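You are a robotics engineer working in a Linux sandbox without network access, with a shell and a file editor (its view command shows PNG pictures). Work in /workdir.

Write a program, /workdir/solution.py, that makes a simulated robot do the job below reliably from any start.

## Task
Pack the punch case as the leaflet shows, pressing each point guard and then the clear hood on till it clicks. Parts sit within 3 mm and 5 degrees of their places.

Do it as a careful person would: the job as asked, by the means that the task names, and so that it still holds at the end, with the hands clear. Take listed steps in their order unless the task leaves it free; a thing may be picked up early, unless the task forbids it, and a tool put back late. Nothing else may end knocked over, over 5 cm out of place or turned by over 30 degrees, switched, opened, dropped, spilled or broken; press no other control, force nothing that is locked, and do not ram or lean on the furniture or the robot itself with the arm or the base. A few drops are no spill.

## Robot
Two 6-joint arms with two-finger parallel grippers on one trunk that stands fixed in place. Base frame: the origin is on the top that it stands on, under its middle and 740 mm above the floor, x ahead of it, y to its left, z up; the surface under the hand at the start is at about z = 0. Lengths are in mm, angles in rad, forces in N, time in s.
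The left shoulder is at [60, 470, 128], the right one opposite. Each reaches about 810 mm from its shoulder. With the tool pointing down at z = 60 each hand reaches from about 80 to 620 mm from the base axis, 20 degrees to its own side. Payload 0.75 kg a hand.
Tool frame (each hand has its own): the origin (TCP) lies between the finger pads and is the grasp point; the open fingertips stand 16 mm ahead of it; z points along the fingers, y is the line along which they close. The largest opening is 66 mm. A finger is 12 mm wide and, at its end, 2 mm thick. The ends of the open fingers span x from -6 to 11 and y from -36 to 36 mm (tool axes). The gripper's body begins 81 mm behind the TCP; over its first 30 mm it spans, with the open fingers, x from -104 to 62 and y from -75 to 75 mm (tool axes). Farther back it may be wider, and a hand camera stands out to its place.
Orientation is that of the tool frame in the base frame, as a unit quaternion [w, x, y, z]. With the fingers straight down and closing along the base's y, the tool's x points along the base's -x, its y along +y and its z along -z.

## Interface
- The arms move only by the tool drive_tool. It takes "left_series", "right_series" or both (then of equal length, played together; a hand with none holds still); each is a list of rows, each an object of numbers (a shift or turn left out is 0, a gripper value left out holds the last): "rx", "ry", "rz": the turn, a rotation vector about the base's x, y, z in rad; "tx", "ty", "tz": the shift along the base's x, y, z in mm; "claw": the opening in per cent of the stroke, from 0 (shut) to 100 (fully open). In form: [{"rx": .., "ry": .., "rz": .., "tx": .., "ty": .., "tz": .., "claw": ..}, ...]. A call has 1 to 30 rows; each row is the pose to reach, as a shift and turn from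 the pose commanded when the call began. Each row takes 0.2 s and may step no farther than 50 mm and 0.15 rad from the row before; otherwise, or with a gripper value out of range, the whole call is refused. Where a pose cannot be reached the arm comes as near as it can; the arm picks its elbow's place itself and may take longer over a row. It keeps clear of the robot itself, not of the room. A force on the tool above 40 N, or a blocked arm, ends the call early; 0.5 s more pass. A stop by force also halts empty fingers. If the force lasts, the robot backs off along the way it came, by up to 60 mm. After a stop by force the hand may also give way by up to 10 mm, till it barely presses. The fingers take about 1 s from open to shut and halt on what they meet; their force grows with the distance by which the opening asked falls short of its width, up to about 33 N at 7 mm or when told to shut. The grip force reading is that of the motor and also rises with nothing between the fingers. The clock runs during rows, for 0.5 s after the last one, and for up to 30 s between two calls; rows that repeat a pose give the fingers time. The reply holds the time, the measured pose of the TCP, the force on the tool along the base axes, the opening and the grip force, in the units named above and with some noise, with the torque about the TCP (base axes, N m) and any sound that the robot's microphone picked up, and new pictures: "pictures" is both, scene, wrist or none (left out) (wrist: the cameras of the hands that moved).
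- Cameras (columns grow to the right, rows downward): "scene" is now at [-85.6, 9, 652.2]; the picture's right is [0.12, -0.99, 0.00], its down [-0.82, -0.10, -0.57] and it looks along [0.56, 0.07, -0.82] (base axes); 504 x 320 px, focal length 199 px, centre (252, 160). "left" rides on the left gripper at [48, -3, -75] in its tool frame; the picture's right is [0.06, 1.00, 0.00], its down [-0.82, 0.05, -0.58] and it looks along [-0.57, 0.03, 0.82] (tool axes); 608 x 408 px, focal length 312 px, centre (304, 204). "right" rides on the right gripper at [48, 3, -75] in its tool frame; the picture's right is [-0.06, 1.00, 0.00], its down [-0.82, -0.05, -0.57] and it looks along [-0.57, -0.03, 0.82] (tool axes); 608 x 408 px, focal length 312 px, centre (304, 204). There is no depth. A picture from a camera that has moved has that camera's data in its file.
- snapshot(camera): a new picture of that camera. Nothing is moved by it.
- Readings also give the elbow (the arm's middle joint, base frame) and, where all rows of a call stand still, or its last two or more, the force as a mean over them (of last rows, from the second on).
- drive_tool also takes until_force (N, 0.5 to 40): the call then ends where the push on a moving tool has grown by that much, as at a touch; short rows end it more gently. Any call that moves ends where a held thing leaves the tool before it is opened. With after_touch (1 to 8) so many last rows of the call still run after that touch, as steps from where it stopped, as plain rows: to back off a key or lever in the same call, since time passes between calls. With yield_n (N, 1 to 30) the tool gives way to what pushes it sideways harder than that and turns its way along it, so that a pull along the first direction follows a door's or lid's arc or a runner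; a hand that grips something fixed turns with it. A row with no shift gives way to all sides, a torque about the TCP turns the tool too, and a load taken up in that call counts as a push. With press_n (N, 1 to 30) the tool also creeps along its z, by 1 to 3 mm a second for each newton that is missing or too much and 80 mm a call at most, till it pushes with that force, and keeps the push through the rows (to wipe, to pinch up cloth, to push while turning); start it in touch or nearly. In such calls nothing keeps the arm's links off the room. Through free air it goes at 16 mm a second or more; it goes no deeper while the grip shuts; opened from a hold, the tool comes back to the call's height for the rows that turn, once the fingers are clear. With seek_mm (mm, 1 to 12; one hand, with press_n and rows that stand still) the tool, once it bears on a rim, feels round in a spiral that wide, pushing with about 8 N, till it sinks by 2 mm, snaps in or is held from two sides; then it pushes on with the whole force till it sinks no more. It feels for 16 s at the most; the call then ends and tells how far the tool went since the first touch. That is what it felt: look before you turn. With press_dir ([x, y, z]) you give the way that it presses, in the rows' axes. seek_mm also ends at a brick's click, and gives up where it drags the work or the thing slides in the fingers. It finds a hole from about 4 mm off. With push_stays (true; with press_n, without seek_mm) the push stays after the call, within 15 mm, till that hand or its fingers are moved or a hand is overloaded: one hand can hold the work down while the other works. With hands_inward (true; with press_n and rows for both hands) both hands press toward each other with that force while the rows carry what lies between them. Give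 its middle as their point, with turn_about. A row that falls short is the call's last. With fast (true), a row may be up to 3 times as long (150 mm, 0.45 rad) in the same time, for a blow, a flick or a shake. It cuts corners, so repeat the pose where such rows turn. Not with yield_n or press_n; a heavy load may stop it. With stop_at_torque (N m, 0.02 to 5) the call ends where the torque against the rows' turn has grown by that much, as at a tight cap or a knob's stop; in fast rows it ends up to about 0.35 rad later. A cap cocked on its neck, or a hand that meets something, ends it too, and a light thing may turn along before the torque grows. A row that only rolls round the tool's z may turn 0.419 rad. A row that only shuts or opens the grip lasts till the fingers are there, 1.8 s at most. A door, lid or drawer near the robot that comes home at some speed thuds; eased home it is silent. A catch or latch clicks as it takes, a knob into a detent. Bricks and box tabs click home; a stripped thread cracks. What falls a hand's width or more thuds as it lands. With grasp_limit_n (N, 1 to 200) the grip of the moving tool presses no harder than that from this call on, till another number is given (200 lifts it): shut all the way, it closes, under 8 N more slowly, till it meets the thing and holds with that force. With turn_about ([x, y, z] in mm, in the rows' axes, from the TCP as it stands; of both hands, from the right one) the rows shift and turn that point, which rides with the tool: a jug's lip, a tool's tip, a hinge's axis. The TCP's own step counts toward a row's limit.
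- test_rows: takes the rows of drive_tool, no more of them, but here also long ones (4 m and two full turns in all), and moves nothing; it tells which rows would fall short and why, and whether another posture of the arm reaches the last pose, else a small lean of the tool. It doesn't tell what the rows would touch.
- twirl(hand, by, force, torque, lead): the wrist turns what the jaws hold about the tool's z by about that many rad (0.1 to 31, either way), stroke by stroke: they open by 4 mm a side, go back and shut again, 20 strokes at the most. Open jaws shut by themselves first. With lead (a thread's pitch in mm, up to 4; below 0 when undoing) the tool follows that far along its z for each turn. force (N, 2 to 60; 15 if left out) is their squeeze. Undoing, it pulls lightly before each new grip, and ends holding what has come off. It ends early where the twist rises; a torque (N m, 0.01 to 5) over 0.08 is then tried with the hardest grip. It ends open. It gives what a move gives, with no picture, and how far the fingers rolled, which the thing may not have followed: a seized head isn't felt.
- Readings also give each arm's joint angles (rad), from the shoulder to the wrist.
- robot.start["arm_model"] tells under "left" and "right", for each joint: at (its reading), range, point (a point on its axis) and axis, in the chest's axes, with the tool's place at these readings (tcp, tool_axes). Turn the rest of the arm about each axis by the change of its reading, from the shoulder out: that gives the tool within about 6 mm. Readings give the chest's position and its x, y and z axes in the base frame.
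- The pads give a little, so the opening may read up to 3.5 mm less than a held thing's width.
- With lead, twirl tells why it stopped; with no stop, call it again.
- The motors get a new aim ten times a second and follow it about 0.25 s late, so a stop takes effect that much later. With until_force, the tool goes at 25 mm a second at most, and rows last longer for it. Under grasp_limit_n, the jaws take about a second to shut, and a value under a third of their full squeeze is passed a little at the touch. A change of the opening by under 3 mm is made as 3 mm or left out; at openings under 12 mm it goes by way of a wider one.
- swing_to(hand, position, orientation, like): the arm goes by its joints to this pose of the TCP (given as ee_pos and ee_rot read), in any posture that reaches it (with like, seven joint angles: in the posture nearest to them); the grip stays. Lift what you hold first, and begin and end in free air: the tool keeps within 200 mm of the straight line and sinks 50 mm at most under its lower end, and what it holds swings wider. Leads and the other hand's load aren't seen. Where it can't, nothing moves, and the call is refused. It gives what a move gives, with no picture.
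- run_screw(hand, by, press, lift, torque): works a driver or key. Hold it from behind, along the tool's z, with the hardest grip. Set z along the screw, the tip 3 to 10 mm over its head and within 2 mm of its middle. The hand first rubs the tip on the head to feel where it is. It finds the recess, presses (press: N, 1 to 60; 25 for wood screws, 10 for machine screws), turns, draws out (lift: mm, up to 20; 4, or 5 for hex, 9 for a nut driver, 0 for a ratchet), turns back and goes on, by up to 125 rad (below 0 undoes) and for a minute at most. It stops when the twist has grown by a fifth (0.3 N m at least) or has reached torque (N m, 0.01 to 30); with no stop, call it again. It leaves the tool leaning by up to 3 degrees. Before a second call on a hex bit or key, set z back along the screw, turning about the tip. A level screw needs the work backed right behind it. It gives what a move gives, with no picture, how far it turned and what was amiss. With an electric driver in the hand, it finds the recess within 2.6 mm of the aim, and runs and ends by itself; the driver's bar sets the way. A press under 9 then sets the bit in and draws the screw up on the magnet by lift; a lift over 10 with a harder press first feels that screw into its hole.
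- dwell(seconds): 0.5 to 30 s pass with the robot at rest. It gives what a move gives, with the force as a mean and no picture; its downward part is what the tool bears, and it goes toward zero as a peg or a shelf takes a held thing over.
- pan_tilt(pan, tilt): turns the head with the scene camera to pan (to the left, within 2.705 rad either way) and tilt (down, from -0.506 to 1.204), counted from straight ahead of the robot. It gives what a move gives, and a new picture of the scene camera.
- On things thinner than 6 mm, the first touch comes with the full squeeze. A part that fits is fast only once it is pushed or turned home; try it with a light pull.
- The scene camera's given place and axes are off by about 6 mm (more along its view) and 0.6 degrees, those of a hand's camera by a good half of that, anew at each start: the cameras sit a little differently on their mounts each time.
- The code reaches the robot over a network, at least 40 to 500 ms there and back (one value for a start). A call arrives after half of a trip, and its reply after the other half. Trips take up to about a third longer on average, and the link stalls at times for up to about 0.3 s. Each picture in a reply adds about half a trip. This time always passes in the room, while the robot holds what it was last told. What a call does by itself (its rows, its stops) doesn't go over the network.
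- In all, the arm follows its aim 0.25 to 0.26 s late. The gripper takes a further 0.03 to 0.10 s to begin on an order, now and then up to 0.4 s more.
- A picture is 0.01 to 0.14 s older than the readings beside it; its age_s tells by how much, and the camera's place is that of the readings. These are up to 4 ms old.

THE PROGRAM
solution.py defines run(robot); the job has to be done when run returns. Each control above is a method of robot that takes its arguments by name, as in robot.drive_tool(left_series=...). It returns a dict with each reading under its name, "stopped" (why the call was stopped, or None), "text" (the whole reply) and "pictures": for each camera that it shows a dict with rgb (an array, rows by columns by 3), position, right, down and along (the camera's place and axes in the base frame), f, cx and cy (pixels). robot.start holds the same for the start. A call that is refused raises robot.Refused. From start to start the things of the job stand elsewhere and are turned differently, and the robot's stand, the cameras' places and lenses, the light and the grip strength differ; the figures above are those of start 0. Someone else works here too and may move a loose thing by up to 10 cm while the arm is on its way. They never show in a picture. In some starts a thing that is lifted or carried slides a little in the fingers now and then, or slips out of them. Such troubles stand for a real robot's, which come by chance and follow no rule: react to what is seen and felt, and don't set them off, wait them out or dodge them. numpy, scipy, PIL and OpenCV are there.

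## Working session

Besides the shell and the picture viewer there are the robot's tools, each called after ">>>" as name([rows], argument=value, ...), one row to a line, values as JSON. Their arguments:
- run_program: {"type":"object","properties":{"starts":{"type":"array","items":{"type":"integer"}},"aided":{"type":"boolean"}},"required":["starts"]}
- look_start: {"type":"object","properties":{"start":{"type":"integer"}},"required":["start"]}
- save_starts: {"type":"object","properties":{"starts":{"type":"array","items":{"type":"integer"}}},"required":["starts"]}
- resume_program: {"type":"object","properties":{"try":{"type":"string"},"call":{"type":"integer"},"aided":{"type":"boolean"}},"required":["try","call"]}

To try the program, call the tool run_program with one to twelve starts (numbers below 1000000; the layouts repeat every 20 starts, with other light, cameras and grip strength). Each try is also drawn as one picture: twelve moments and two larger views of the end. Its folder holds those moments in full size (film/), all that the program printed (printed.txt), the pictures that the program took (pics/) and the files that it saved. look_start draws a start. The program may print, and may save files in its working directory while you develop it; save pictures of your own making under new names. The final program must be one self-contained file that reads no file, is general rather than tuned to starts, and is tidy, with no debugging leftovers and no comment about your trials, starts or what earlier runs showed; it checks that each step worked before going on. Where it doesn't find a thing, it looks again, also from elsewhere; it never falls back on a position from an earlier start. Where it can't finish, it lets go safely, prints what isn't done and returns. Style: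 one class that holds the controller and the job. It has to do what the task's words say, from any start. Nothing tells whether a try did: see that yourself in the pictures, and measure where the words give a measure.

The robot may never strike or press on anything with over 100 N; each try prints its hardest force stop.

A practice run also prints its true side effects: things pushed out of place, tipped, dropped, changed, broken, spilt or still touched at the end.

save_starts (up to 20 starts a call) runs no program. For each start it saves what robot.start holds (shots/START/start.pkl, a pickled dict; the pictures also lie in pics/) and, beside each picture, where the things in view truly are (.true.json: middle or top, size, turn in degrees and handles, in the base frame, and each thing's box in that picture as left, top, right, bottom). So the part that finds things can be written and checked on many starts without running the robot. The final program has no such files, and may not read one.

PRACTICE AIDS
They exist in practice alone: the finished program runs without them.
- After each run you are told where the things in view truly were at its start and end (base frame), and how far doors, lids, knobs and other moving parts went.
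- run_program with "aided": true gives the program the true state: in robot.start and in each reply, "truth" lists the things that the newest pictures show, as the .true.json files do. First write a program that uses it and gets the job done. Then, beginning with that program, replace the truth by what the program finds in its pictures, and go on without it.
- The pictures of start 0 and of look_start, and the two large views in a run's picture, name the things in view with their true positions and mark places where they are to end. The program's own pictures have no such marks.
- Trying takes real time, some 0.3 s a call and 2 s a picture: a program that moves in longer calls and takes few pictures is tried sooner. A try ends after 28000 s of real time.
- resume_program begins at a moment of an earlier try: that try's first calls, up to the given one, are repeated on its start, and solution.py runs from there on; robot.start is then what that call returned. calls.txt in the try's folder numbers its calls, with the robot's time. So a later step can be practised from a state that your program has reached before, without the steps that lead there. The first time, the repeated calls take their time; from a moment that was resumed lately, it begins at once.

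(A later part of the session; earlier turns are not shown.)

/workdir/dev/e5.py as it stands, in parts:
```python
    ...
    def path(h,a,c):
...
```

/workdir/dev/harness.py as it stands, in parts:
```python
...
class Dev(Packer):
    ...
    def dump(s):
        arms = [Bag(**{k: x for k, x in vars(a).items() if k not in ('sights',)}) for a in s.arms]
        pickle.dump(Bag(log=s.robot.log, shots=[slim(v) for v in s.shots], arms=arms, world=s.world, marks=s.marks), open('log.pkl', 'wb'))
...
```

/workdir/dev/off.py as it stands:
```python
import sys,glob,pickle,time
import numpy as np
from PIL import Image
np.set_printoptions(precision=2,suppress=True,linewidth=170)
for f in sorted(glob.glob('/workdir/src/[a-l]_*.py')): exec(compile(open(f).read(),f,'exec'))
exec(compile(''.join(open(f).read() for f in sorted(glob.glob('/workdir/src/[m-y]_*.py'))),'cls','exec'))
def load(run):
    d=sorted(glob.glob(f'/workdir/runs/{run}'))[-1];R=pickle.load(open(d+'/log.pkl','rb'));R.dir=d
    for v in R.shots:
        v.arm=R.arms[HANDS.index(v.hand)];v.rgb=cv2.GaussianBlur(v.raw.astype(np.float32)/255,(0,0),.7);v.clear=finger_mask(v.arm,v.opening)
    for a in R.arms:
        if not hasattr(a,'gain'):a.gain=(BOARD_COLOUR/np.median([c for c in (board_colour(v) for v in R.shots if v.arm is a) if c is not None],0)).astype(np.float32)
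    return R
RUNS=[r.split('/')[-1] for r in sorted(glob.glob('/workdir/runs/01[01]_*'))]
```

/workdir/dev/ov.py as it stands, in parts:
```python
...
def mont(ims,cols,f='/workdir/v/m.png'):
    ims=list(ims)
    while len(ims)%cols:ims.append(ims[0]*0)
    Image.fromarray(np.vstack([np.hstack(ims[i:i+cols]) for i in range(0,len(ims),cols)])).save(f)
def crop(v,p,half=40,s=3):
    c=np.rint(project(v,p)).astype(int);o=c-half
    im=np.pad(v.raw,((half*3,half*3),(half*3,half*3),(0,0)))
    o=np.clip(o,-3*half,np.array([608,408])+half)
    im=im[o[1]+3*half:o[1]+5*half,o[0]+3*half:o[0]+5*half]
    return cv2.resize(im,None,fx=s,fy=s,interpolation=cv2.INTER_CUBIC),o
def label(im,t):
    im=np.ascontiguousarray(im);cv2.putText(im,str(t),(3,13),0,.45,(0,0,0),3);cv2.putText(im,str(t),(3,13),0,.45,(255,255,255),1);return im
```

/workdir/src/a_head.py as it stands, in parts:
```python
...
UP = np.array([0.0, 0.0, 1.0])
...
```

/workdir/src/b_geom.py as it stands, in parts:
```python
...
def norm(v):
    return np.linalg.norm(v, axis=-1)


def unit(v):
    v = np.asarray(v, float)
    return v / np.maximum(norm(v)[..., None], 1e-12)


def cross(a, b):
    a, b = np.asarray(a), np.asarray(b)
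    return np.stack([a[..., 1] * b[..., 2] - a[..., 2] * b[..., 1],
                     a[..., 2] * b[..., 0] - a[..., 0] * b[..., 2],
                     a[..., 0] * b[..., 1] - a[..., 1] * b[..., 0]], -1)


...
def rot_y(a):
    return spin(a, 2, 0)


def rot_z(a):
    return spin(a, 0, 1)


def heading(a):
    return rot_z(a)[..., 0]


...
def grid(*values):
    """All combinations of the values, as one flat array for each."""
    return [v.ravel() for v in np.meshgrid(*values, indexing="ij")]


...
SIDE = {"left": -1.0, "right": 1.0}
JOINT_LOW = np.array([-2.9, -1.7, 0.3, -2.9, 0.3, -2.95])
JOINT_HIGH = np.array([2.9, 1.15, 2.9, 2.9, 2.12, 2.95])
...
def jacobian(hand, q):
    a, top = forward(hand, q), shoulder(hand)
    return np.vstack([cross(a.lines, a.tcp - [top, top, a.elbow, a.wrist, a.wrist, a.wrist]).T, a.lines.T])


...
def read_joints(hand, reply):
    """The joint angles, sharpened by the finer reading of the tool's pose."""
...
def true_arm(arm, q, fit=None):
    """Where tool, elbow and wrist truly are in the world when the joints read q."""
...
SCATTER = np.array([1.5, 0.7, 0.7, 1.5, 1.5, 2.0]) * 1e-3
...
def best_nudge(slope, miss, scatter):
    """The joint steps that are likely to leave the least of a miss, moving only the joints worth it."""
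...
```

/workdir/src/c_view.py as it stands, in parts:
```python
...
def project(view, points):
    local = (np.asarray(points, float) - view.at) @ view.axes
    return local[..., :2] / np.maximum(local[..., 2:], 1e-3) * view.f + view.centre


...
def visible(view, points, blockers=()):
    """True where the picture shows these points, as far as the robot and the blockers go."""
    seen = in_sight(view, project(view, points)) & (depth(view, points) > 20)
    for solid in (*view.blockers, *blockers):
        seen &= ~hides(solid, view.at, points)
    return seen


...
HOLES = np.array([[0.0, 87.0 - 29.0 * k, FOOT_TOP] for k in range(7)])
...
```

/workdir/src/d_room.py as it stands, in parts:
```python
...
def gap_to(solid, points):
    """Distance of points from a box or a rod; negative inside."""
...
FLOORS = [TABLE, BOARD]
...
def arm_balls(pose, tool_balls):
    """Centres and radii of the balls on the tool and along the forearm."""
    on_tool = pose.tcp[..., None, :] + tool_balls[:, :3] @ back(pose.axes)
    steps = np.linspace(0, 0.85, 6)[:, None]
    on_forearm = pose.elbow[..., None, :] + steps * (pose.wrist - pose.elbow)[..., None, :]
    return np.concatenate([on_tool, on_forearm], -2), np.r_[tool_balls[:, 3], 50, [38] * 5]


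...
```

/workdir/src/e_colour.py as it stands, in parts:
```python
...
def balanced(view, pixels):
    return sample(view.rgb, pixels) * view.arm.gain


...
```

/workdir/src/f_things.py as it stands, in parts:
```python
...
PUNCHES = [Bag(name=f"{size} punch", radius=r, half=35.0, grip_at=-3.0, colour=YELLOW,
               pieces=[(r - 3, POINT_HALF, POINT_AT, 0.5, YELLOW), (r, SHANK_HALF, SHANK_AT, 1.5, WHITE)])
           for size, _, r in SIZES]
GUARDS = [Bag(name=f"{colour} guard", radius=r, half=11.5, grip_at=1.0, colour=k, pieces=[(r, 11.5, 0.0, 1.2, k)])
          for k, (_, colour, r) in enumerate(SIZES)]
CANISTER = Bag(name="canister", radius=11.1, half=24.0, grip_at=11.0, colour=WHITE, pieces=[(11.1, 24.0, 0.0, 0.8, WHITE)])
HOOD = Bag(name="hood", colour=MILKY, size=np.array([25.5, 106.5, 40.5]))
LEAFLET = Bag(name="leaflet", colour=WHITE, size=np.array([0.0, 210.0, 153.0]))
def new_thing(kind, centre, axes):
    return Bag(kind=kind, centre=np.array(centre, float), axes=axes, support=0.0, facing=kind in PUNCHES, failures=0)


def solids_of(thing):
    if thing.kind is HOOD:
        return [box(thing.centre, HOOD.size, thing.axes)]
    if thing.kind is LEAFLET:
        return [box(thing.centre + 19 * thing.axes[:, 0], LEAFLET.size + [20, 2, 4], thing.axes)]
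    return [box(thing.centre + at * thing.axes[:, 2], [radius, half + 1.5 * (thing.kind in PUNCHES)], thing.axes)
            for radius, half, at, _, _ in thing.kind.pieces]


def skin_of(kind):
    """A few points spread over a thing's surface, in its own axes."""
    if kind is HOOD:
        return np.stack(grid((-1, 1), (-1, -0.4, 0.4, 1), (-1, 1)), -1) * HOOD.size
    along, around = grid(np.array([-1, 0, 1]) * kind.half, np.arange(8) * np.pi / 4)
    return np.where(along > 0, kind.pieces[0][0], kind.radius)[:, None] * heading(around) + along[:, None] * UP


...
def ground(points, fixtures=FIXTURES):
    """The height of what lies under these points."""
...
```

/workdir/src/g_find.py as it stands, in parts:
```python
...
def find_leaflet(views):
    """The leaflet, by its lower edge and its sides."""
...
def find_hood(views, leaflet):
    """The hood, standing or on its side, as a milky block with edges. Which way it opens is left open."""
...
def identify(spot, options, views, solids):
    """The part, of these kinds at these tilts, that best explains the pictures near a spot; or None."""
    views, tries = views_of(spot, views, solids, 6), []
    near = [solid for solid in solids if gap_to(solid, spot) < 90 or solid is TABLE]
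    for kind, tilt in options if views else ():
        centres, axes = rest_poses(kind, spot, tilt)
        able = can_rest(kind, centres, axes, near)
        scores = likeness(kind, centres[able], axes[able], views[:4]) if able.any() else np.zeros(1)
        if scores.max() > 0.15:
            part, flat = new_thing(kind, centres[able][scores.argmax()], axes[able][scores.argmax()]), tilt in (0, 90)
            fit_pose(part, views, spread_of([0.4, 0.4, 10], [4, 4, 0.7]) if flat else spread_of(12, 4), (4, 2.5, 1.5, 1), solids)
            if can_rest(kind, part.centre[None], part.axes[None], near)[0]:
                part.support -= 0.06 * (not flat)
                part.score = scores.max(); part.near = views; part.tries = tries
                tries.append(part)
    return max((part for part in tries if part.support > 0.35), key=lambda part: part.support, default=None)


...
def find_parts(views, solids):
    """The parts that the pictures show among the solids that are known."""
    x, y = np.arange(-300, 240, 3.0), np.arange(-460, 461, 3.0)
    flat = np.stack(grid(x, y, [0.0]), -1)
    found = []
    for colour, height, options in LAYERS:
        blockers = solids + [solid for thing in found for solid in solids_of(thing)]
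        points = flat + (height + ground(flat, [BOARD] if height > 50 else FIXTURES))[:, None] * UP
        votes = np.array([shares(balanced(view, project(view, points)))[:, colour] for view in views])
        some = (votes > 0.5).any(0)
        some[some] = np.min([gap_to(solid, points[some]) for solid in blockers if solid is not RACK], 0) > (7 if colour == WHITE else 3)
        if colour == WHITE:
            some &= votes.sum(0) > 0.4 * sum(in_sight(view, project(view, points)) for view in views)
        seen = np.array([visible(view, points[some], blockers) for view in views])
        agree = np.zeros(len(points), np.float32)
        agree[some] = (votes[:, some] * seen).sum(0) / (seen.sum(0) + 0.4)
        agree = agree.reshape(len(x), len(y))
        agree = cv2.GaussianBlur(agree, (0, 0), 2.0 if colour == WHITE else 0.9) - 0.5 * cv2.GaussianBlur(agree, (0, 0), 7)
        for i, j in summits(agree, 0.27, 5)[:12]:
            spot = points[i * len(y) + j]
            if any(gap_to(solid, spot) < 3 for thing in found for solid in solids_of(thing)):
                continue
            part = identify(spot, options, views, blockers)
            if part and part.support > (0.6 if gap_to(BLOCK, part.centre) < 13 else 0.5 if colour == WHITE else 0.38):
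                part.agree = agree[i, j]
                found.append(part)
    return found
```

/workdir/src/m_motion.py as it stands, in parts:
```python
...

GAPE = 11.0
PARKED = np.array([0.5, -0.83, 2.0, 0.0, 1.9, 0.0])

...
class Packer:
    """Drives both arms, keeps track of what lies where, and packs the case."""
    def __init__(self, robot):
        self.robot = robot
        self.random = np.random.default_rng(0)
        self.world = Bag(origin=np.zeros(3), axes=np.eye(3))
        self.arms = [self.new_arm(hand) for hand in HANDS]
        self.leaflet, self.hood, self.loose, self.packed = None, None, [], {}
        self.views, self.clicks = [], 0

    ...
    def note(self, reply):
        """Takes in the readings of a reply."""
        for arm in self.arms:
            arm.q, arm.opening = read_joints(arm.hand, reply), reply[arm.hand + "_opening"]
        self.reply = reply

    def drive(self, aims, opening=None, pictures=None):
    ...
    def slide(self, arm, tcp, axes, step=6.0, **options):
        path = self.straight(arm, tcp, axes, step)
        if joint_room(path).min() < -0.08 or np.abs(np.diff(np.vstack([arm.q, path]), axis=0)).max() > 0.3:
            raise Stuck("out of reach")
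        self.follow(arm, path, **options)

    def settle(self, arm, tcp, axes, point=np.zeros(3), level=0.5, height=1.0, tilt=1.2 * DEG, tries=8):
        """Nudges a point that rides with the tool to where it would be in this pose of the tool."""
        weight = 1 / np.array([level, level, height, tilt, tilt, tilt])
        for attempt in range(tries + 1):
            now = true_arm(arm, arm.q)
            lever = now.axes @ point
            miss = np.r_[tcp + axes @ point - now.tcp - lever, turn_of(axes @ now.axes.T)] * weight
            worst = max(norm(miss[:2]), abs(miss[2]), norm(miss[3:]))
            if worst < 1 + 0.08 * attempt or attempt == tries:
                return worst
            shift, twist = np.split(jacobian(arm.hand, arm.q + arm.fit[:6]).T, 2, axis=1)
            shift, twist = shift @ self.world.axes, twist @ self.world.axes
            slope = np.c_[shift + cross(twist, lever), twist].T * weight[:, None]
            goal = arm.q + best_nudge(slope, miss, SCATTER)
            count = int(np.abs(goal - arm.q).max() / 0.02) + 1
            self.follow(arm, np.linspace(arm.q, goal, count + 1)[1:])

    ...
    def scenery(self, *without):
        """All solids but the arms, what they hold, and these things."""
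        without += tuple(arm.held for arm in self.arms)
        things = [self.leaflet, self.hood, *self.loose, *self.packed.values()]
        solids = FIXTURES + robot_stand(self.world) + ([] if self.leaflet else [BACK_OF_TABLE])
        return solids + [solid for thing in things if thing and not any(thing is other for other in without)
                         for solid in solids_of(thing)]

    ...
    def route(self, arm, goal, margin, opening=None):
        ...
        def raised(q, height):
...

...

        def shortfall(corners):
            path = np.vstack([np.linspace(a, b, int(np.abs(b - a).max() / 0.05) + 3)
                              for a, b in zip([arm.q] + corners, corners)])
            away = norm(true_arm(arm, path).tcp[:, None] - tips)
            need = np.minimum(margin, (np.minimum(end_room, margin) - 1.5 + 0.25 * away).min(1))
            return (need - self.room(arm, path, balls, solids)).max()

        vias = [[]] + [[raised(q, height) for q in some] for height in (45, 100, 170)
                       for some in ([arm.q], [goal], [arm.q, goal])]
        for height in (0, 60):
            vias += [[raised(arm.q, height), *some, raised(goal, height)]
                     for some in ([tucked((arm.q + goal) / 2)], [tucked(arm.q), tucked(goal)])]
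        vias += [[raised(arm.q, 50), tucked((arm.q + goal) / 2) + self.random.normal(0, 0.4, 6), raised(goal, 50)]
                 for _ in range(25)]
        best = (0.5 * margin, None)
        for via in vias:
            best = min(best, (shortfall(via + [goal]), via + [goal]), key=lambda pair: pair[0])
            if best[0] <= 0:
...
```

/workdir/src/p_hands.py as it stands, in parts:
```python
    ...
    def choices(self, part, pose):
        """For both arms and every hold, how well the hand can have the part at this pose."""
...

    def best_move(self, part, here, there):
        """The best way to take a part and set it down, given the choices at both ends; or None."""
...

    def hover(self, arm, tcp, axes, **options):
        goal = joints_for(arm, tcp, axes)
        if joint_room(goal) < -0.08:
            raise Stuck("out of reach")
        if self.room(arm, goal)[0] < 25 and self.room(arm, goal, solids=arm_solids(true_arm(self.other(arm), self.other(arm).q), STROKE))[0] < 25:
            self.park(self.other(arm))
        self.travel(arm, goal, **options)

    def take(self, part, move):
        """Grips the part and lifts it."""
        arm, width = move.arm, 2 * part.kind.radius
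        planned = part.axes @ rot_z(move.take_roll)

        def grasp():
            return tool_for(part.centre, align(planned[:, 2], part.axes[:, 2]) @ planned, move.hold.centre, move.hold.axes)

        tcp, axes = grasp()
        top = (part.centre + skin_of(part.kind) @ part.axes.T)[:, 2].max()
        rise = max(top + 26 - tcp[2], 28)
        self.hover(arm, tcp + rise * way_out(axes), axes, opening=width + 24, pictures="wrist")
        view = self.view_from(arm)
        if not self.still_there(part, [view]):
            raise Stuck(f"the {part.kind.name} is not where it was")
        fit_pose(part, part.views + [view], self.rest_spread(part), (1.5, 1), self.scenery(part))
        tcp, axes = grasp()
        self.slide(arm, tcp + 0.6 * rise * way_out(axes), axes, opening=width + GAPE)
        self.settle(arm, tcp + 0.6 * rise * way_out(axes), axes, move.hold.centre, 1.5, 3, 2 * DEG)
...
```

```bash
cd /workdir; cat > dev/t20.py <<'E'
from ov import *
R=load('013_start15')
print(R.log[161][2]['text']); print([k for k in R.log[161][2]])
for n in range(128,162):
    name,_,r=R.log[n]; q=read_joints('left',r); a=true_arm(R.arms[0],q)
    J=jacobian('left',q); W=np.r_[r['left_ft_force'],np.array(r['left_moment'])*1000]
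    print(n,name,a.tcp,q,r['left_ft_force'],'tau',J.T@W/1000, 'sv %.0f'%(1000*np.linalg.svd(J/np.r_[[300]*3,[1]*3][:,None])[1][-1]))
E
cd dev; python3 t20.py; grep -v ' view ' ../runs/013_start8/trace.txt | cut -c1-160 | grep -i -E 'move|inspected|guard|punch'
```

```text
clock: 534.0
left_ee_pos: [337.2, -26.7, 107.2]
left_ee_rot: [0.015, 0.504, 0.863, 0.016]
left_ft_force: [-12.2, 25.9, -9.1]
left_moment: [-0.35, -0.08, -0.04]
left_opening: 19.0
left_grasp_force: 33.1
left_joint angles: [1.077, 0.876, 0.0, 0.585, -0.044, 1.67, 0.016]
left_elbow: [187.0, 233.1, 274.1]
right_ee_pos: [181.7, -72.0, 91.7]
right_ee_rot: [0.294, -0.181, 0.934, 0.09]
right_ft_force: [0.3, -0.9, -0.7]
right_moment: [-0.02, -0.02, -0.01]
right_opening: 66.0
right_grasp_force: 0.1
right_joint angles: [1.517, 0.115, 0.0, 2.042, -0.778, 0.796, 1.639]
right_elbow: [65.2, -376.9, 419.1]
left joints allow a turn about the tool's z of: [2.967, -2.967]
chest position: [-0.1, 0.1, 128.1]
chest axes: [[1.0, 0.0, 0.0], [0.0, 1.0, 0.0], [0.0, 0.0, 1.0]]
head pan, tilt: [0.0, 1.049]
stops so far: 1, the hardest at 40 N
stopped in row 3 (left hand): the force on the tool passed its limit at 40 N (the readings are from after the stop); the commanded pose is now the measured one
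['stopped', 'text', 'clock', 'left_ee_pos', 'left_ee_rot', 'left_ft_force', 'left_moment', 'left_opening', 'left_grasp_force', 'left_joint angles', 'left_elbow', 'right_ee_pos', 'right_ee_rot', 'right_ft_force', 'right_moment', 'right_opening', 'right_grasp_force', 'right_joint angles', 'right_elbow', "left joints allow a turn about the tool's z of", 'chest position', 'chest axes', 'head pan, tilt', 'stops so far', 'stopped in row 3 (left hand)', '_dt']
128 drive_tool [-24.21 249.4   56.33] [ 0.72  0.07  2.09 -0.05  0.96 -0.39] [3.2, -1.5, -0.4] tau [-0.31 -0.38 -1.41 -0.12 -0.94  0.02] sv 435
129 drive_tool [-25.18 249.84  95.3 ] [ 0.72  0.    2.03 -0.05  1.1  -0.4 ] [1.7, 0.1, -1.5] tau [-0.4   0.78  0.33 -0.21  0.09 -0.  ] sv 466
130 drive_tool [-25.01 249.41  95.53] [ 0.72  0.    2.03 -0.05  1.1  -0.39] [1.7, -0.8, -0.4] tau [-0.16  0.34 -0.22 -0.04 -0.09 -0.01] sv 466
131 drive_tool [  4.34  -2.82 119.49] [ 1.05  0.71  0.86 -0.04  1.54 -0.01] [-10.8, 21.2, -7.4] tau [-0.87  3.96  6.67 -0.11  4.46 -0.03] sv 214
132 drive_tool [ 2.33 -3.32 91.37] [ 1.05  0.73  0.92 -0.04  1.48 -0.01] [4.8, -9.8, 1.8] tau [ 0.46 -1.23 -2.8   0.2  -2.01  0.02] sv 231
133 drive_tool [ 2.14 -3.13 91.05] [ 1.05  0.73  0.92 -0.04  1.48 -0.01] [1.7, -3.2, -0.9] tau [ 0.13  0.34 -0.54  0.08 -0.73 -0.03] sv 232
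134 drive_tool [ 2.11 -3.01 91.03] [ 1.05  0.73  0.92 -0.04  1.48 -0.01] [1.2, -3.6, -0.3] tau [ 0.45 -0.01 -0.77  0.25 -0.77 -0.01] sv 232
135 drive_tool [ 1.62 -3.69 89.93] [ 1.05  0.73  0.92 -0.04  1.48 -0.01] [4.5, -8.5, 3.0] tau [ 0.26 -1.79 -2.83 -0.04 -1.69 -0.01] sv 232
136 drive_tool [ 3.12 -3.81 88.37] [ 1.05  0.73  0.92 -0.05  1.48 -0.01] [-2.5, 6.0, -2.6] tau [-0.5   1.7   2.24 -0.08  1.31 -0.01] sv 231
137 drive_tool [ 2.93 -5.25 90.19] [ 1.05  0.73  0.92 -0.04  1.48 -0.01] [0.0, -0.1, -0.7] tau [ 0.06  0.18 -0.01  0.08 -0.22 -0.02] sv 229
138 drive_tool [ 2.03 -3.22 89.24] [ 1.05  0.73  0.92 -0.04  1.48 -0.01] [-11.8, 19.7, -7.1] tau [ 0.04  4.44  6.91  0.13  4.24 -0.01] sv 231
139 drive_tool [ 1.61 -4.33 91.19] [ 1.05  0.73  0.91 -0.04  1.49 -0.01] [-3.9, 8.4, -2.2] tau [-0.47  1.73  2.88 -0.1   2.02 -0.05] sv 229
140 drive_tool [ 2.26 -4.27 83.07] [ 1.05  0.73  0.94 -0.04  1.45 -0.01] [3.1, -5.8, -1.7] tau [ 0.18  0.61 -1.02  0.1  -1.32 -0.01] sv 237
141 drive_tool [ 2.71 -4.32 85.64] [ 1.05  0.73  0.94 -0.05  1.45 -0.01] [1.7, -1.4, -2.7] tau [-0.37  1.11  0.07 -0.06 -0.68 -0.03] sv 237
142 drive_tool [ 2.13 -3.17 87.92] [ 1.05  0.72  0.95 -0.05  1.45 -0.01] [5.3, -8.3, 0.1] tau [-0.18 -0.13 -1.95 -0.02 -1.63  0.01] sv 240
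143 drive_tool [ 1.57 -3.52 80.21] [ 1.05  0.73  0.95 -0.05  1.45 -0.01] [-9.4, 17.5, -7.1] tau [-0.46  4.45  6.35  0.04  3.57 -0.  ] sv 239
144 drive_tool [ 1.53 -3.48 71.07] [ 1.05  0.73  0.99 -0.04  1.4  -0.01] [-8.1, 16.0, -7.5] tau [-0.62  4.78  6.25 -0.14  3.25 -0.04] sv 249
145 drive_tool [ 1.77 -3.51 65.  ] [ 1.05  0.73  1.   -0.04  1.39 -0.01] [-3.5, 7.8, -4.2] tau [-0.56  2.66  3.19 -0.14  1.54  0.03] sv 252
146 drive_tool [ 1.94 -3.58 63.15] [ 1.05  0.73  1.01 -0.04  1.37 -0.01] [9.4, -17.6, 3.9] tau [ 0.49 -2.97 -5.68 -0.03 -3.52 -0.  ] sv 255
147 drive_tool [ 1.99 -3.56 63.25] [ 1.05  0.73  1.01 -0.04  1.37 -0.01] [7.1, -12.6, 0.6] tau [ 0.18 -0.95 -3.46 -0.06 -2.55 -0.01] sv 255
148 drive_tool [ 2.02 -3.55 63.44] [ 1.05  0.73  1.01 -0.04  1.37 -0.01] [-0.9, -0.7, -1.9] tau [ 0.67  1.01  0.52  0.17 -0.04 -0.05] sv 255
149 drive_tool [  2.57  -4.15 119.58] [ 1.05  0.71  0.87 -0.04  1.54 -0.02] [12.8, -22.8, 5.4] tau [ 0.38 -2.89 -6.55 -0.04 -4.93 -0.02] sv 216
150 drive_tool [  2.44  -3.9  119.42] [ 1.05  0.71  0.87 -0.04  1.54 -0.02] [11.4, -21.2, 4.6] tau [ 0.6  -2.39 -5.85  0.04 -4.47 -0.04] sv 216
151 drive_tool [ 56.84 281.18  71.4 ] [ 0.23  0.07  2.19  0.79  0.75 -1.7 ] [5.3, -0.7, 0.4] tau [-0.44 -0.2  -1.74  0.15 -0.62 -0.09] sv 304
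152 drive_tool [ 63.69 237.53 103.77] [ 0.6   0.23  1.69 -0.03  1.21  0.01] [1.3, 0.2, -1.2] tau [-0.34  0.69  0.27 -0.21  0.03 -0.03] sv 418
153 drive_tool [ 66.25 237.57  85.98] [ 0.59  0.25  1.72 -0.04  1.14  0.01] [7.5, -4.3, 0.4] tau [-0.23 -0.36 -2.69 -0.09 -1.56  0.03] sv 421
154 drive_tool [ 66.07 237.23  57.68] [ 0.59  0.29  1.76 -0.04  1.06  0.01] [10.5, -6.2, -0.2] tau [-0.21 -0.52 -3.84 -0.14 -2.18 -0.02] sv 424
155 drive_tool [ 63.83 238.9   53.52] [ 0.59  0.29  1.78 -0.04  1.05  0.01] [-3.5, 1.5, -4.6] tau [0.26 1.83 2.18 0.17 0.42 0.02] sv 427
156 drive_tool [ 65.45 238.54  55.11] [ 0.59  0.29  1.78 -0.04  1.05  0.01] [4.5, -2.2, -0.6] tau [-0.28  0.16 -1.26 -0.09 -0.71  0.02] sv 426
157 drive_tool [ 65.4  238.46  55.14] [ 0.59  0.29  1.78 -0.04  1.05  0.01] [4.4, -1.9, 0.3] tau [-0.34 -0.17 -1.4  -0.2  -0.64 -0.  ] sv 426
158 drive_tool [ 65.35 238.35  55.17] [ 0.59  0.29  1.78 -0.04  1.05  0.01] [3.2, -2.1, -0.5] tau [-0.02  0.19 -0.92  0.   -0.5   0.02] sv 426
159 drive_tool [ 66.72 236.35  95.31] [ 0.59  0.24  1.71 -0.03  1.17  0.01] [8.5, -6.0, 0.5] tau [ 0.16 -0.22 -3.04  0.01 -1.75 -0.01] sv 418
160 drive_tool [  1.18 -33.87 112.39] [ 1.08  0.9   0.54 -0.04  1.69  0.02] [12.5, -26.6, 5.9] tau [ 1.1  -3.54 -6.08  0.22 -5.53  0.04] sv 115
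161 drive_tool [  0.29 -31.57 109.24] [ 1.08  0.88  0.59 -0.04  1.67  0.02] [-12.2, 25.9, -9.1] tau [-1.08  5.42  7.16 -0.15  5.38 -0.02] sv 130
32 red guard [-101.99  -37.97   19.22] [-0.32  0.95  0.  ] 0.88
32 red guard [-127.89 -152.03    6.98] [0.75 0.66 0.  ] 0.78
32 green guard [   3.1  -216.76   23.46] [ 0. -0.  1.] 0.87
32 green guard [  92.99 -242.8    23.44] [-0.  0.  1.] 0.89
32 large punch [ 87.04 186.92  46.47] [-0.  0.  1.] 0.86
32 medium punch [ 26.13 157.15  47.41] [0. 0. 1.] 0.81
32 medium punch [-25.8  253.01  47.11] [0. 0. 1.] 0.71
32 small punch [ 26.1  205.09  47.16] [ 0. -0.  1.] 0.83
32 small punch [-25.93 157.12  47.05] [0. 0. 1.] 0.77
32 yellow guard [ 56.14 -59.18  20.34] [0.12 0.99 0.  ] 0.92
32 yellow guard [-69.04   7.12  20.57] [ 0.61  0.79 -0.  ] 0.92
32 large punch [-21.15 330.69   9.56] [-0.03  1.   -0.  ] 0.73
34 inspected small punch [ 26.06 205.13  47.28] [0. 0. 1.] 0.85
34 MOVE ('left', 'worth 30.1', 'lean 0', array([4. , 0. , 8.5]), array([300., 300.]), array([10. ,  5.5]))
72 inspected small punch [-25.78 156.7   47.01] [0. 0. 1.] 0.66
72 MOVE ('left', 'worth 30.1', 'lean 0', array([4. , 0. , 8.5]), array([280., 300.]), array([10. ,  5.5]))
107 inspected medium punch [ 26.44 157.16  47.34] [-0. -0.  1.] 0.80
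107 MOVE ('left', 'worth 30.2', 'lean 0', array([4. , 0. , 8.5]), array([310., 300.]), array([10. ,  5.5]))
134 inspected medium punch [-25.75 252.93  47.52] [0. 0. 1.] 0.69
134 MOVE ('left', 'worth 30.1', 'lean 0', array([4. , 0. , 8.5]), array([310., 300.]), array([10. ,  5.5]))
176 inspected large punch [ 87.08 187.    46.37] [-0. -0.  1.] 0.79
176 MOVE ('left', 'worth 30.2', 'lean 0', array([4. , 0. , 8.5]), array([320., 290.]), array([10. ,  5.5]))
199 inspected large punch [-21.04 330.64   9.58] [-0.04  1.   -0.  ] 0.76
199 MOVE None
```

```bash
cd /workdir
awk '/--- 8/,/--- 9/' truth.txt | cut -c1-140; python3 - <<'E'
import json
print(json.dumps(json.load(open('/workdir/shots/8/pics/000_scene.true.json')))[:900])
E
```

```text
--- 8
   case foot              [290.0, 10.0, 27.0] [220.0, 58.0, 30.0] yaw -90.0 tilt 0 [12.0, 42.0] 
   clear case hood        [395.0, 10.0, 53.0] [213.0, 51.0, 81.0] yaw -90.0 tilt 0 [12.0, 93.0] 
   green point guard      [293.0, -207.0, 24.0] [20.0, 20.0, 23.0] yaw 105.0 tilt 0 [12.0, 35.0] 
   green point guard      [383.0, -233.0, 24.0] [20.0, 20.0, 23.0] yaw 77.0 tilt 0 [12.0, 35.0] 
   large order punch      [269.0, 341.0, 10.0] [20.0, 20.0, 70.0] yaw -178.0 tilt 90 [-4.0, 24.0] 
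   large order punch      [377.0, 197.0, 47.0] [20.0, 20.0, 70.0] yaw 74.0 tilt 0 [12.0, 82.0] 
   medium order punch     [264.0, 263.0, 48.0] [17.0, 17.0, 70.0] yaw -90.0 tilt 0 [13.0, 83.0] 
   medium order punch     [316.0, 167.0, 48.0] [17.0, 17.0, 70.0] yaw -90.0 tilt 0 [13.0, 83.0] 
   punch case board       [310.0, 10.0, 11.0] [580.0, 260.0, 22.0] yaw -90.0 tilt 0 [0.0, 22.0] 
   red point guard        [162.0, -143.0, 7.0] [14.0, 14.0, 23.0] yaw 44.0 tilt 90 [0.0, 14.0] 
   red point guard        [188.0, -28.0, 19.0] [14.0, 14.0, 23.0] yaw 119.0 tilt 90 [12.0, 26.0] 
   silica gel canister    [436.0, 143.0, 36.0] [22.0, 22.0, 48.0] yaw -97.0 tilt 0 [12.0, 60.0] 
   small order punch      [264.0, 167.0, 48.0] [14.0, 14.0, 70.0] yaw -90.0 tilt 0 [13.0, 83.0] 
   small order punch      [316.0, 215.0, 48.0] [14.0, 14.0, 70.0] yaw -90.0 tilt 0 [13.0, 83.0] 
   yellow point guard     [221.0, 17.0, 20.0] [17.0, 17.0, 23.0] yaw -145.0 tilt 90 [12.0, 29.0] 
   yellow point guard     [346.0, -49.0, 20.0] [17.0, 17.0, 23.0] yaw -109.0 tilt 90 [12.0, 29.0] 
--- 9
{"time_s": 0.0, "things": [{"name": "small order punch", "centre": [264.0, 167.0, 48.0], "size": [14.0, 14.0, 70.0], "yaw": -90.0, "tilt": 0, "foot_top_z": [13.0, 83.0], "box": [218, 150, 223, 162]}, {"name": "small order punch", "centre": [316.0, 215.0, 48.0], "size": [14.0, 14.0, 70.0], "yaw": -90.0, "tilt": 0, "foot_top_z": [13.0, 83.0], "box": [207, 135, 213, 148]}, {"name": "medium order punch", "centre": [264.0, 263.0, 48.0], "size": [17.0, 17.0, 70.0], "yaw": -90.0, "tilt": 0, "foot_top_z": [13.0, 83.0], "box": [189, 146, 197, 159]}, {"name": "medium order punch", "centre": [316.0, 167.0, 48.0], "size": [17.0, 17.0, 70.0], "yaw": -90.0, "tilt": 0, "foot_top_z": [13.0, 83.0], "box": [221, 137, 227, 150]}, {"name":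 "large order punch", "centre": [377.0, 197.0, 47.0], "size": [20.0, 20.0, 70.0], "yaw": 74.0, "tilt": 0, "foot_top_z": [12.0, 82.0], "box": [216, 122, 223, 137]}, {"name"
```

```bash
cd /workdir; python3 - <<'E'
import re
def sub(f,a,b,n=1):
    s=open(f).read(); assert s.count(a)>=1,(f,a); open(f,'w').write(s.replace(a,b) if n==0 else s.replace(a,b,n))
sub('src/b_geom.py','JOINT_LOW = np.array([-2.9, -1.7, 0.3,','# The elbow stays well bent: in a straight arm the joints\' friction reads as a large force.\nJOINT_LOW = np.array([-2.9, -1.7, 0.82,')
sub('src/g_find.py','                part.score = scores.max(); part.near = views; part.tries = tries\n','')
sub('src/g_find.py','                part.agree = agree[i, j]\n','')
# routes keep high
sub('src/m_motion.py','''        vias = [[]] + [[raised(q, height) for q in some] for height in (45, 100, 170)
                       for some in ([arm.q], [goal], [arm.q, goal])]
''','''        centres, radii = arm_balls(true_arm(arm, ends), balls)
        below = (SAFE_HEIGHT - (centres[..., 2] - radii).min(1)) * (norm(tips[1] - tips[0]) > 70)
        vias = [[raised(q, height) for q, height in zip(ends, below) if height > 10], []]
        vias += [[raised(q, height) for q in some] for height in (45, 100, 170) for some in (ends[:1], ends[1:], ends)]
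''')
sub('src/m_motion.py','GAPE = 11.0\n','GAPE, SAFE_HEIGHT = 11.0, 110.0\n')
sub('src/m_motion.py','''        self.reply = reply
''','''        self.reply, self.clicks = reply, self.clicks + ("click" in reply["text"])
''')
sub('src/m_motion.py','self.views, self.clicks = [], 0','self.views, self.clicks, self.stale = [], 0, True')
sub('src/m_motion.py','''    def settle(self''','''    def slope(self, arm, point):
        """How a point that rides with the tool shifts, and how the tool turns, with each joint."""
        shift, twist = np.split(jacobian(arm.hand, arm.q + arm.fit[:6]).T, 2, axis=1)
        shift, twist = shift @ self.world.axes, twist @ self.world.axes
        return np.c_[shift + cross(twist, true_arm(arm, arm.q).axes @ point), twist].T

    def settle(self''')
sub('src/m_motion.py','''            lever = now.axes @ point
            miss = np.r_[tcp + axes @ point - now.tcp - lever, turn_of''','''            miss = np.r_[tcp + (axes - now.axes) @ point - now.tcp, turn_of''')
sub('src/m_motion.py','''            shift, twist = np.split(jacobian(arm.hand, arm.q + arm.fit[:6]).T, 2, axis=1)
            shift, twist = shift @ self.world.axes, twist @ self.world.axes
            slope = np.c_[shift + cross(twist, lever), twist].T * weight[:, None]
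            goal = arm.q + best_nudge(slope, miss, SCATTER)
''','''            goal = arm.q + best_nudge(self.slope(arm, point) * weight[:, None], miss, SCATTER)
''')
sub('src/f_things.py','''def solids_of(thing):''','''def slot(kind, hole, height, entry, on=None):
    """A place in the case. Its part first touches when it is the entry's height above it."""
    return Bag(kind=kind, centre=HOLES[hole] * [1, 1, 0] + height * UP, axes=np.eye(3), entry=entry, on=on, hole=hole)


SLOTS = ([slot(PUNCHES[k // 2], k, 55.0, 22.0) for k in range(6)]
         + [slot(GUARDS[k // 2], k, 81.5, 20.0, on=k) for k in range(6)] + [slot(CANISTER, 6, 44.0, 22.0)])


def top_of(thing):
    return (thing.centre + skin_of(thing.kind) @ thing.axes.T)[:, 2].max()


def solids_of(thing):''')
s=open('src/p_hands.py').read()
s=s.replace('''        top = (part.centre + skin_of(part.kind) @ part.axes.T)[:, 2].max()
        rise = max(top + 26 - tcp[2], 28)''','''        rise = max(top_of(part) + 26 - tcp[2], 28)''')
s=s.replace('''        top = (part.centre + skin_of(part.kind) @ part.axes.T)[:, 2].max()
        self.slide(arm, now.tcp + max(top + 30 - now.tcp[2], 30)''','''        self.slide(arm, now.tcp + max(top_of(part) + 30 - now.tcp[2], 30)''')
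s=s.replace('''    def hover(self''','''    def free_spots(self, reach, count, *without):
        """Places on the board or the table that are level within the reach and have much room."""
        spots = np.stack(grid(np.arange(-210, 121, 10.0), np.arange(-350, 351, 10.0), [0.0]), -1)
        heights = ground(spots[:, None] + reach * heading(np.arange(8) * np.pi / 4))
        spots[:, 2] = heights.max(1)
        others = [solid for solid in self.scenery(*without) if not any(solid is floor for floor in FLOORS)]
        room = np.min([gap_to(solid, spots + height * UP) for solid in others for height in (8, 70)], 0)
        worth = np.minimum(room, reach + 55) - 0.04 * norm(spots[:, :2]) + 0.5 * spots[:, 2]
        able, chosen = (np.ptp(heights, axis=1) == 0) & (room > reach + 8), []
        while able.any() and len(chosen) < count:
            chosen.append(spots[able][worth[able].argmax()])
            able &= norm(spots - chosen[-1]) > 110
        return chosen

    def resting_places(self, part):
        """Free places where the part may be stood or laid down."""
        kind = part.kind
        ways = [(np.eye(3), kind.half)] + [(rot_z(k * np.pi / 4) @ rot_y(np.pi / 2), kind.radius) for k in range(8)]
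        return [Bag(centre=spot + height * UP, axes=axes) for spot in self.free_spots(kind.half + 14, 5, part)
                for axes, height in ways]

    def plan(self, part, goal):
        """The next move for a part: to its goal, or else to a place from which it is better taken."""
        here, there = self.choices(part, part), self.choices(part, goal)
        best = self.best_move(part, here, there)
        if best:
            best.to = goal
        if (best and best.worth > 14) or max(some.worth.max() for some in here) == -np.inf:
            return best
        for place in self.resting_places(part):
            between = self.choices(part, place)
            first, second = self.best_move(part, here, between), self.best_move(part, between, there)
            if first:
                both = (first.worth, second.worth if second else -60)
                first.to, first.worth = place, 0.7 * min(both) + 0.3 * max(both) - 12 + 4 * place.axes[2, 2]
                best = first if not best or first.worth > best.worth else best
        return best

    def hover(self''')
open('src/p_hands.py','w').write(s)
E
cat > dev/t21.py <<'E'
from ov import *
import os
def world_of(run):
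    R=load(run); p=Packer.__new__(Packer); p.random=np.random.default_rng(0); p.world=R.world; p.arms=R.arms; p.packed={}; p.loose=[]; p.leaflet=p.hood=None; p.views=R.shots
    for a in p.arms: a.q=PARKED.copy(); a.held=None
    f=f'/workdir/v/{run}.pkl'; kinds=PUNCHES+GUARDS+[CANISTER,HOOD,LEAFLET]
    if not os.path.exists(f):
        p.leaflet=find_leaflet(p.views); p.hood=find_hood(p.views,p.leaflet); L=find_parts(p.views,p.scenery())
        pickle.dump([(t.kind.name,t.centre,t.axes,t.support) for t in [p.leaflet,p.hood]+L],open(f,'wb'))
    T=[]
    for n,c,a,s in pickle.load(open(f,'rb')):
        T.append(new_thing([k for k in kinds if k.name==n][0],c,a)); T[-1].support=s
    p.leaflet,p.hood,p.loose=T[0],T[1],[t for t in T[2:] if t.support>.5]
    return p,R
def lean(m): return np.degrees(np.arctan2(m.hold.axes[0,2],-m.hold.axes[2,2]))
if __name__=='__main__':
  for run in sys.argv[1:]:
    p,R=world_of(run); print(run,'foot',p.world.origin,'hood',p.hood.centre)
    for k,s in enumerate(SLOTS):
        c=[t for t in p.loose if t.kind is s.kind]
        if not c: print(' missing',s.kind.name); continue
        part=c[0]; flat=abs(part.axes[2,2])<.9; out=''
        for flip in ((0,1) if flat and part.kind in GUARDS else (0,)):
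            if flip: part.axes=part.axes@rot_y(np.pi)
            t=time.time(); m=p.plan(part,s)
            out+=' | %s %.1fs'%(m and '%s w%.0f l%.0f d%.0f %s'%(m.arm.hand[0],m.worth,lean(m),(m.hold.centre+part.kind.grip_at*m.hold.axes[:,2])[2],'direct' if m.to is s else 'via %s %s'%(m.to.centre.astype(int),np.round(m.to.axes[:,2],1))),time.time()-t)
        if flat or not m or m.worth<20: print('  ',k,part.kind.name[:8],part.centre.astype(int),np.round(part.axes[:,2],1),out)
        p.loose=[t for t in p.loose if t is not part]; p.packed[k]=new_thing(s.kind,s.centre,s.axes)
E
cd dev; (python3 t21.py 011_start8 011_start13 > /tmp/a.txt 2>&1 &  python3 t21.py 010_start9 011_start3 >/tmp/b.txt 2>&1; wait); cat /tmp/a.txt /tmp/b.txt | sed 's/  */ /g'
```

```text
011_start8 foot [288.12 8.75 0. ] hood [104.03 0.28 52.28]
 5 large pu [-20 330 9] [-0. 1. -0.] | l w19 l-49 d10 via [-160 80 35] [0. 0. 1.] 3.3s
 6 red guar [-128 -152 6] [-0.7 -0.7 -0. ] | r w16 l-90 d12 via [-170 -100 7] [0.7 0.7 0. ] 4.3s | r w18 l66 d12 direct 0.7s
 7 red guar [-102 -38 19] [ 0.3 -0.9 0. ] | l w22 l-66 d10 direct 0.7s | r w22 l33 d10 direct 0.6s
 8 yellow g [ 56 -59 20] [-0.1 -1. -0. ] | None 0.7s | None 0.7s
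 9 yellow g [-68 7 20] [-0.6 -0.8 -0. ] | r w16 l-114 d10 via [ -80 -180 20] [-1. 0. 0.] 4.4s | r w24 l-66 d10 direct 0.6s
011_start13 foot [179.5 14.3 -0. ] hood [105.01 -0.22 51.85]
 6 red guar [ -89 -124 19] [-1. 0.1 0. ] | r w12 l-90 d12 via [ -80 -210 19] [0. 1. 0.] 3.3s | r w13 l-90 d12 via [ -80 -210 19] [0. 1. 0.] 3.3s
 7 red guar [-129 99 7] [ 0.9 -0.4 0. ] | l w23 l33 d12 direct 0.7s | l w13 l123 d12 via [-150 220 7] [-1. 0. 0.] 3.4s
 8 yellow g [-68 -94 20] [ 0.2 -1. -0. ] | r w15 l-90 d12 via [-180 -150 8] [-0.7 -0.7 0. ] 3.6s | r w16 l78 d10 via [-180 -150 8] [-0.7 -0.7 0. ] 3.5s
 9 yellow g [ 68 -174 20] [-0. -1. 0.] | r w15 l-90 d10 via [-180 -150 8] [-0.7 -0.7 0. ] 3.6s | r w24 l-41 d10 direct 0.8s
010_start9 foot [188.04 10.33 -0. ] hood [89.22 79.49 36.93]
 6 red guar [ -81 -165 19] [ 1. -0.3 0. ] | r w25 l-41 d12 direct 0.7s | r w17 l-66 d12 via [ 100 -220 23] [0. 0. 1.] 3.7s
 7 red guar [-105 28 19] [-1. 0.1 0. ] | l w17 l-78 d12 direct 0.7s | l w12 l90 d12 via [-150 230 7] [-0.7 -0.7 0. ] 3.6s
 8 yellow g [ 179 -134 12] [-0.7 -0.1 -0.7] | r w18 l49 d12 direct 0.8s | r w14 l114 d12 via [ 100 -220 20] [-0. -1. 0.] 3.8s
 9 yellow g [-54 -28 20] [ 0.1 -1. -0. ] | None 0.7s | l w8 l-78 d12 via [-140 120 8] [-0.7 0.7 0. ] 3.3s
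011_start3 foot [294.89 66.77 0. ] hood [105.29 0.15 51.46]
 6 red guar [-55 -88 19] [ 0.8 -0.6 0. ] | l w26 l57 d12 direct 0.6s | r w16 l90 d12 via [ -70 -180 19] [-0.7 0.7 0. ] 4.3s
 7 red guar [-78 -48 19] [ 0.1 -1. 0. ] | r w15 l-90 d12 via [ -70 -180 19] [-0.7 0.7 0. ] 4.4s | r w20 l-49 d12 direct 0.6s
 8 yellow g [ -81 -298 9] [-1. 0. -0.] | None 0.6s | None 0.6s
 9 yellow g [167 22 8] [-0.9 -0.5 0. ] | None 0.6s | None 0.6s
 11 green gu [ 122 -306 10] [ 0. -1. -0.] | r w27 l49 d10 direct 0.6s | r w27 l33 d7 direct 0.6s
 12 canister [ 172 -135 20] [0.9 0. 0.5] | r w17 l-78 d12 direct 0.6s
```

```bash
cd /workdir/dev; cat > t22.py <<'E'
from t21 import *
ims=[]
for run in ('010_start9','011_start11','011_start14','010_start15'):
    p,R=world_of(run); h=p.hood; print(run,h.centre,h.axes[:,2],h.axes[:,1],p.world.origin)
    V=sorted([v for v in R.shots if visible(v,h.centre+np.array([[0,60,0],[0,-60,0],[0,0,0]])).all()],key=lambda v:norm(v.at-h.centre))
    for v in (V+V)[:3]:
        im,o=crop(v,h.centre,125,1.6); ims.append(label(im,(run[9:],(v.at-h.centre).astype(int).tolist())))
mont(ims,3)
E
python3 t22.py
```

```text
010_start9 [89.22 79.49 36.93] [ 1.   -0.03 -0.  ] [0.03 1.   0.01] [188.04  10.33  -0.  ]
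011_start11 [ 87.3  107.57  36.11] [ 1.   -0.02 -0.01] [0.02 1.   0.  ] [294.18   8.4   -0.  ]
011_start14 [105.4  -54.91  37.41] [ 0.99 -0.16 -0.  ] [0.16 0.99 0.  ] [286.21   6.57   0.  ]
010_start15 [122.48 -57.8   37.22] [ 0.98 -0.18  0.  ] [0.18 0.98 0.  ] [332.61  -7.16   0.  ]
```

View /workdir/v/m.png

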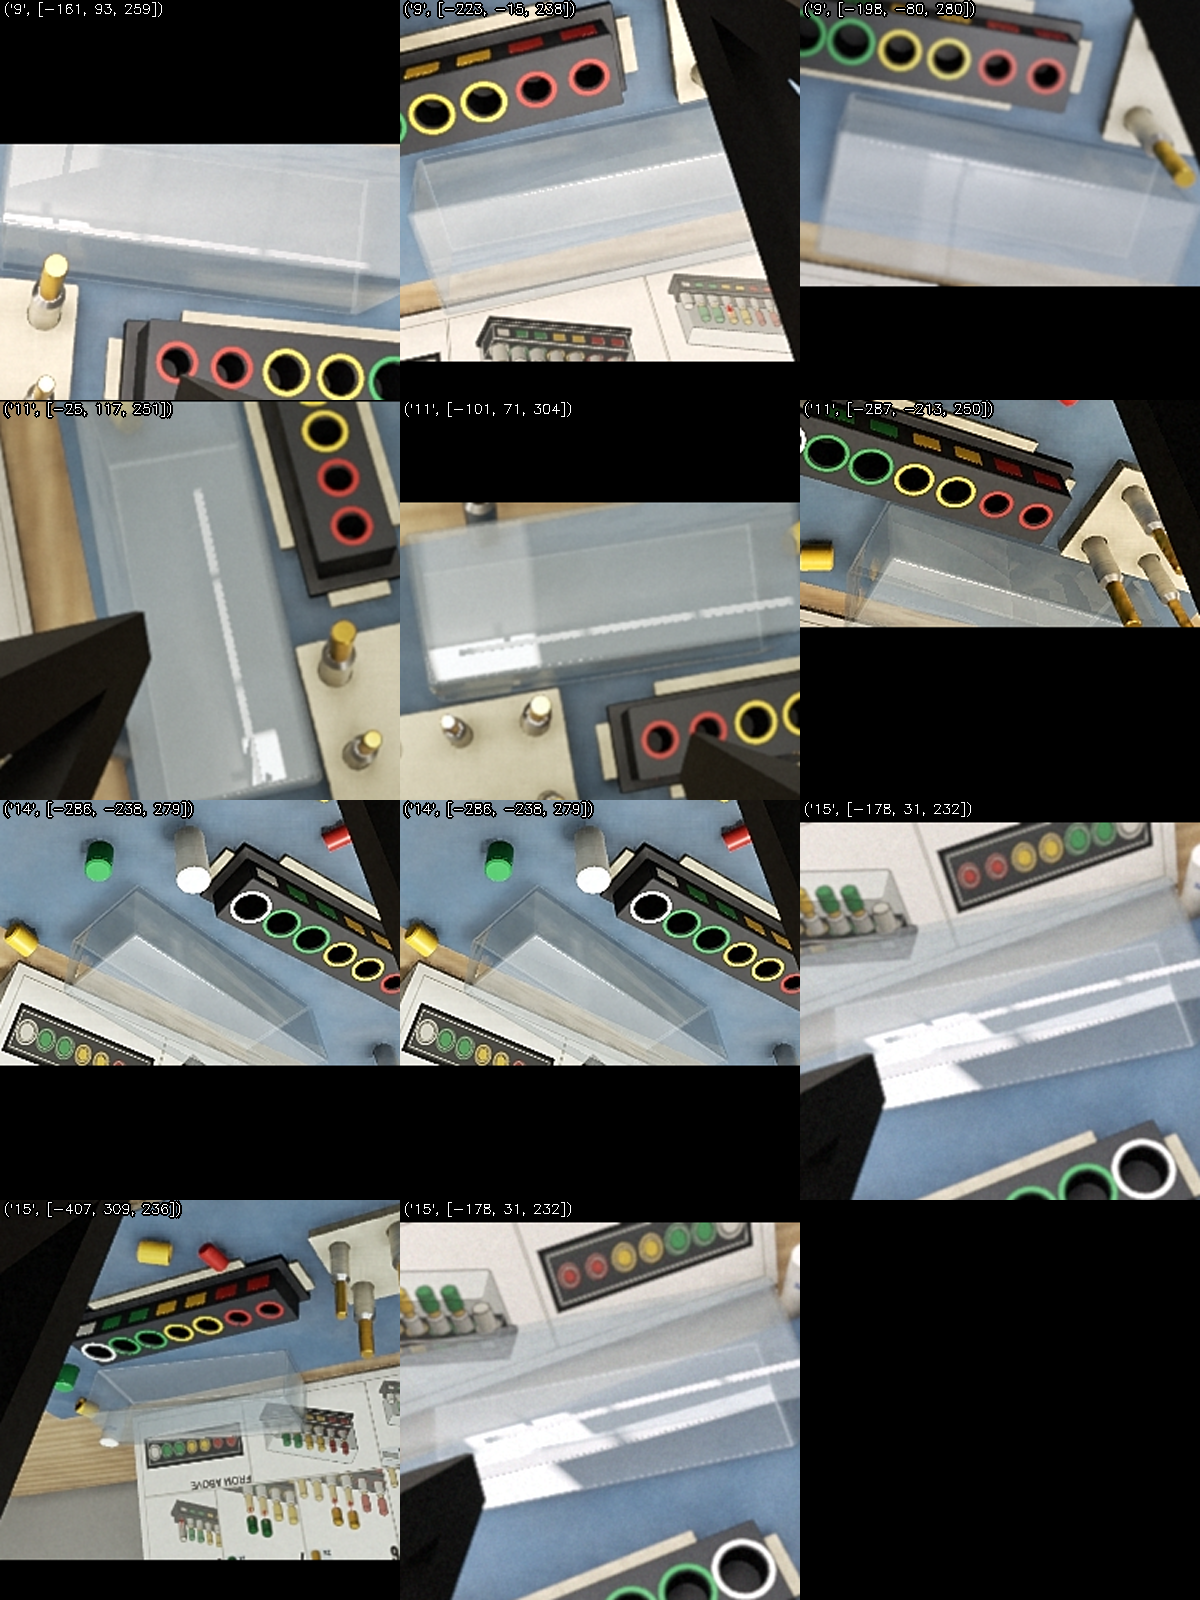

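```bash
cd /workdir/dev; cat > t23.py <<'E'
from t21 import *
ims=[]
for run in ('010_start9','011_start11','011_start14','010_start15','011_start0','011_start8','011_start13','011_start18'):
    p,R=world_of(run); h=p.hood
    if abs(h.axes[2,2])>.5 and h.axes[0,0]<0: h.axes=h.axes@rot_z(np.pi)
    zz,yy=np.meshgrid(np.arange(50,-50,-.8),np.arange(-120,120,.8),indexing='ij')
    for side in (-1,1):
        P=h.centre+np.stack([0*zz+side*25.5,yy,zz],-1)@h.axes.T
        A=[]
        for v in R.shots:
            px=project(v,P); ok=visible(v,P); c=balanced(v,px); c[~ok]=np.nan
            if ok.any() and abs(unit(v.at-h.centre)@h.axes[:,0])>.25: A.append(c)
        im=np.nan_to_num(np.nanmedian(A,0)); ims.append(label((np.clip(im,0,1)*255).astype(np.uint8),(run[9:],side,np.round(side*h.axes[:,0]).astype(int).tolist(),len(A))))
mont(ims,4)
E
python3 t23.py 2>/dev/null
```

```text
(no output)
```

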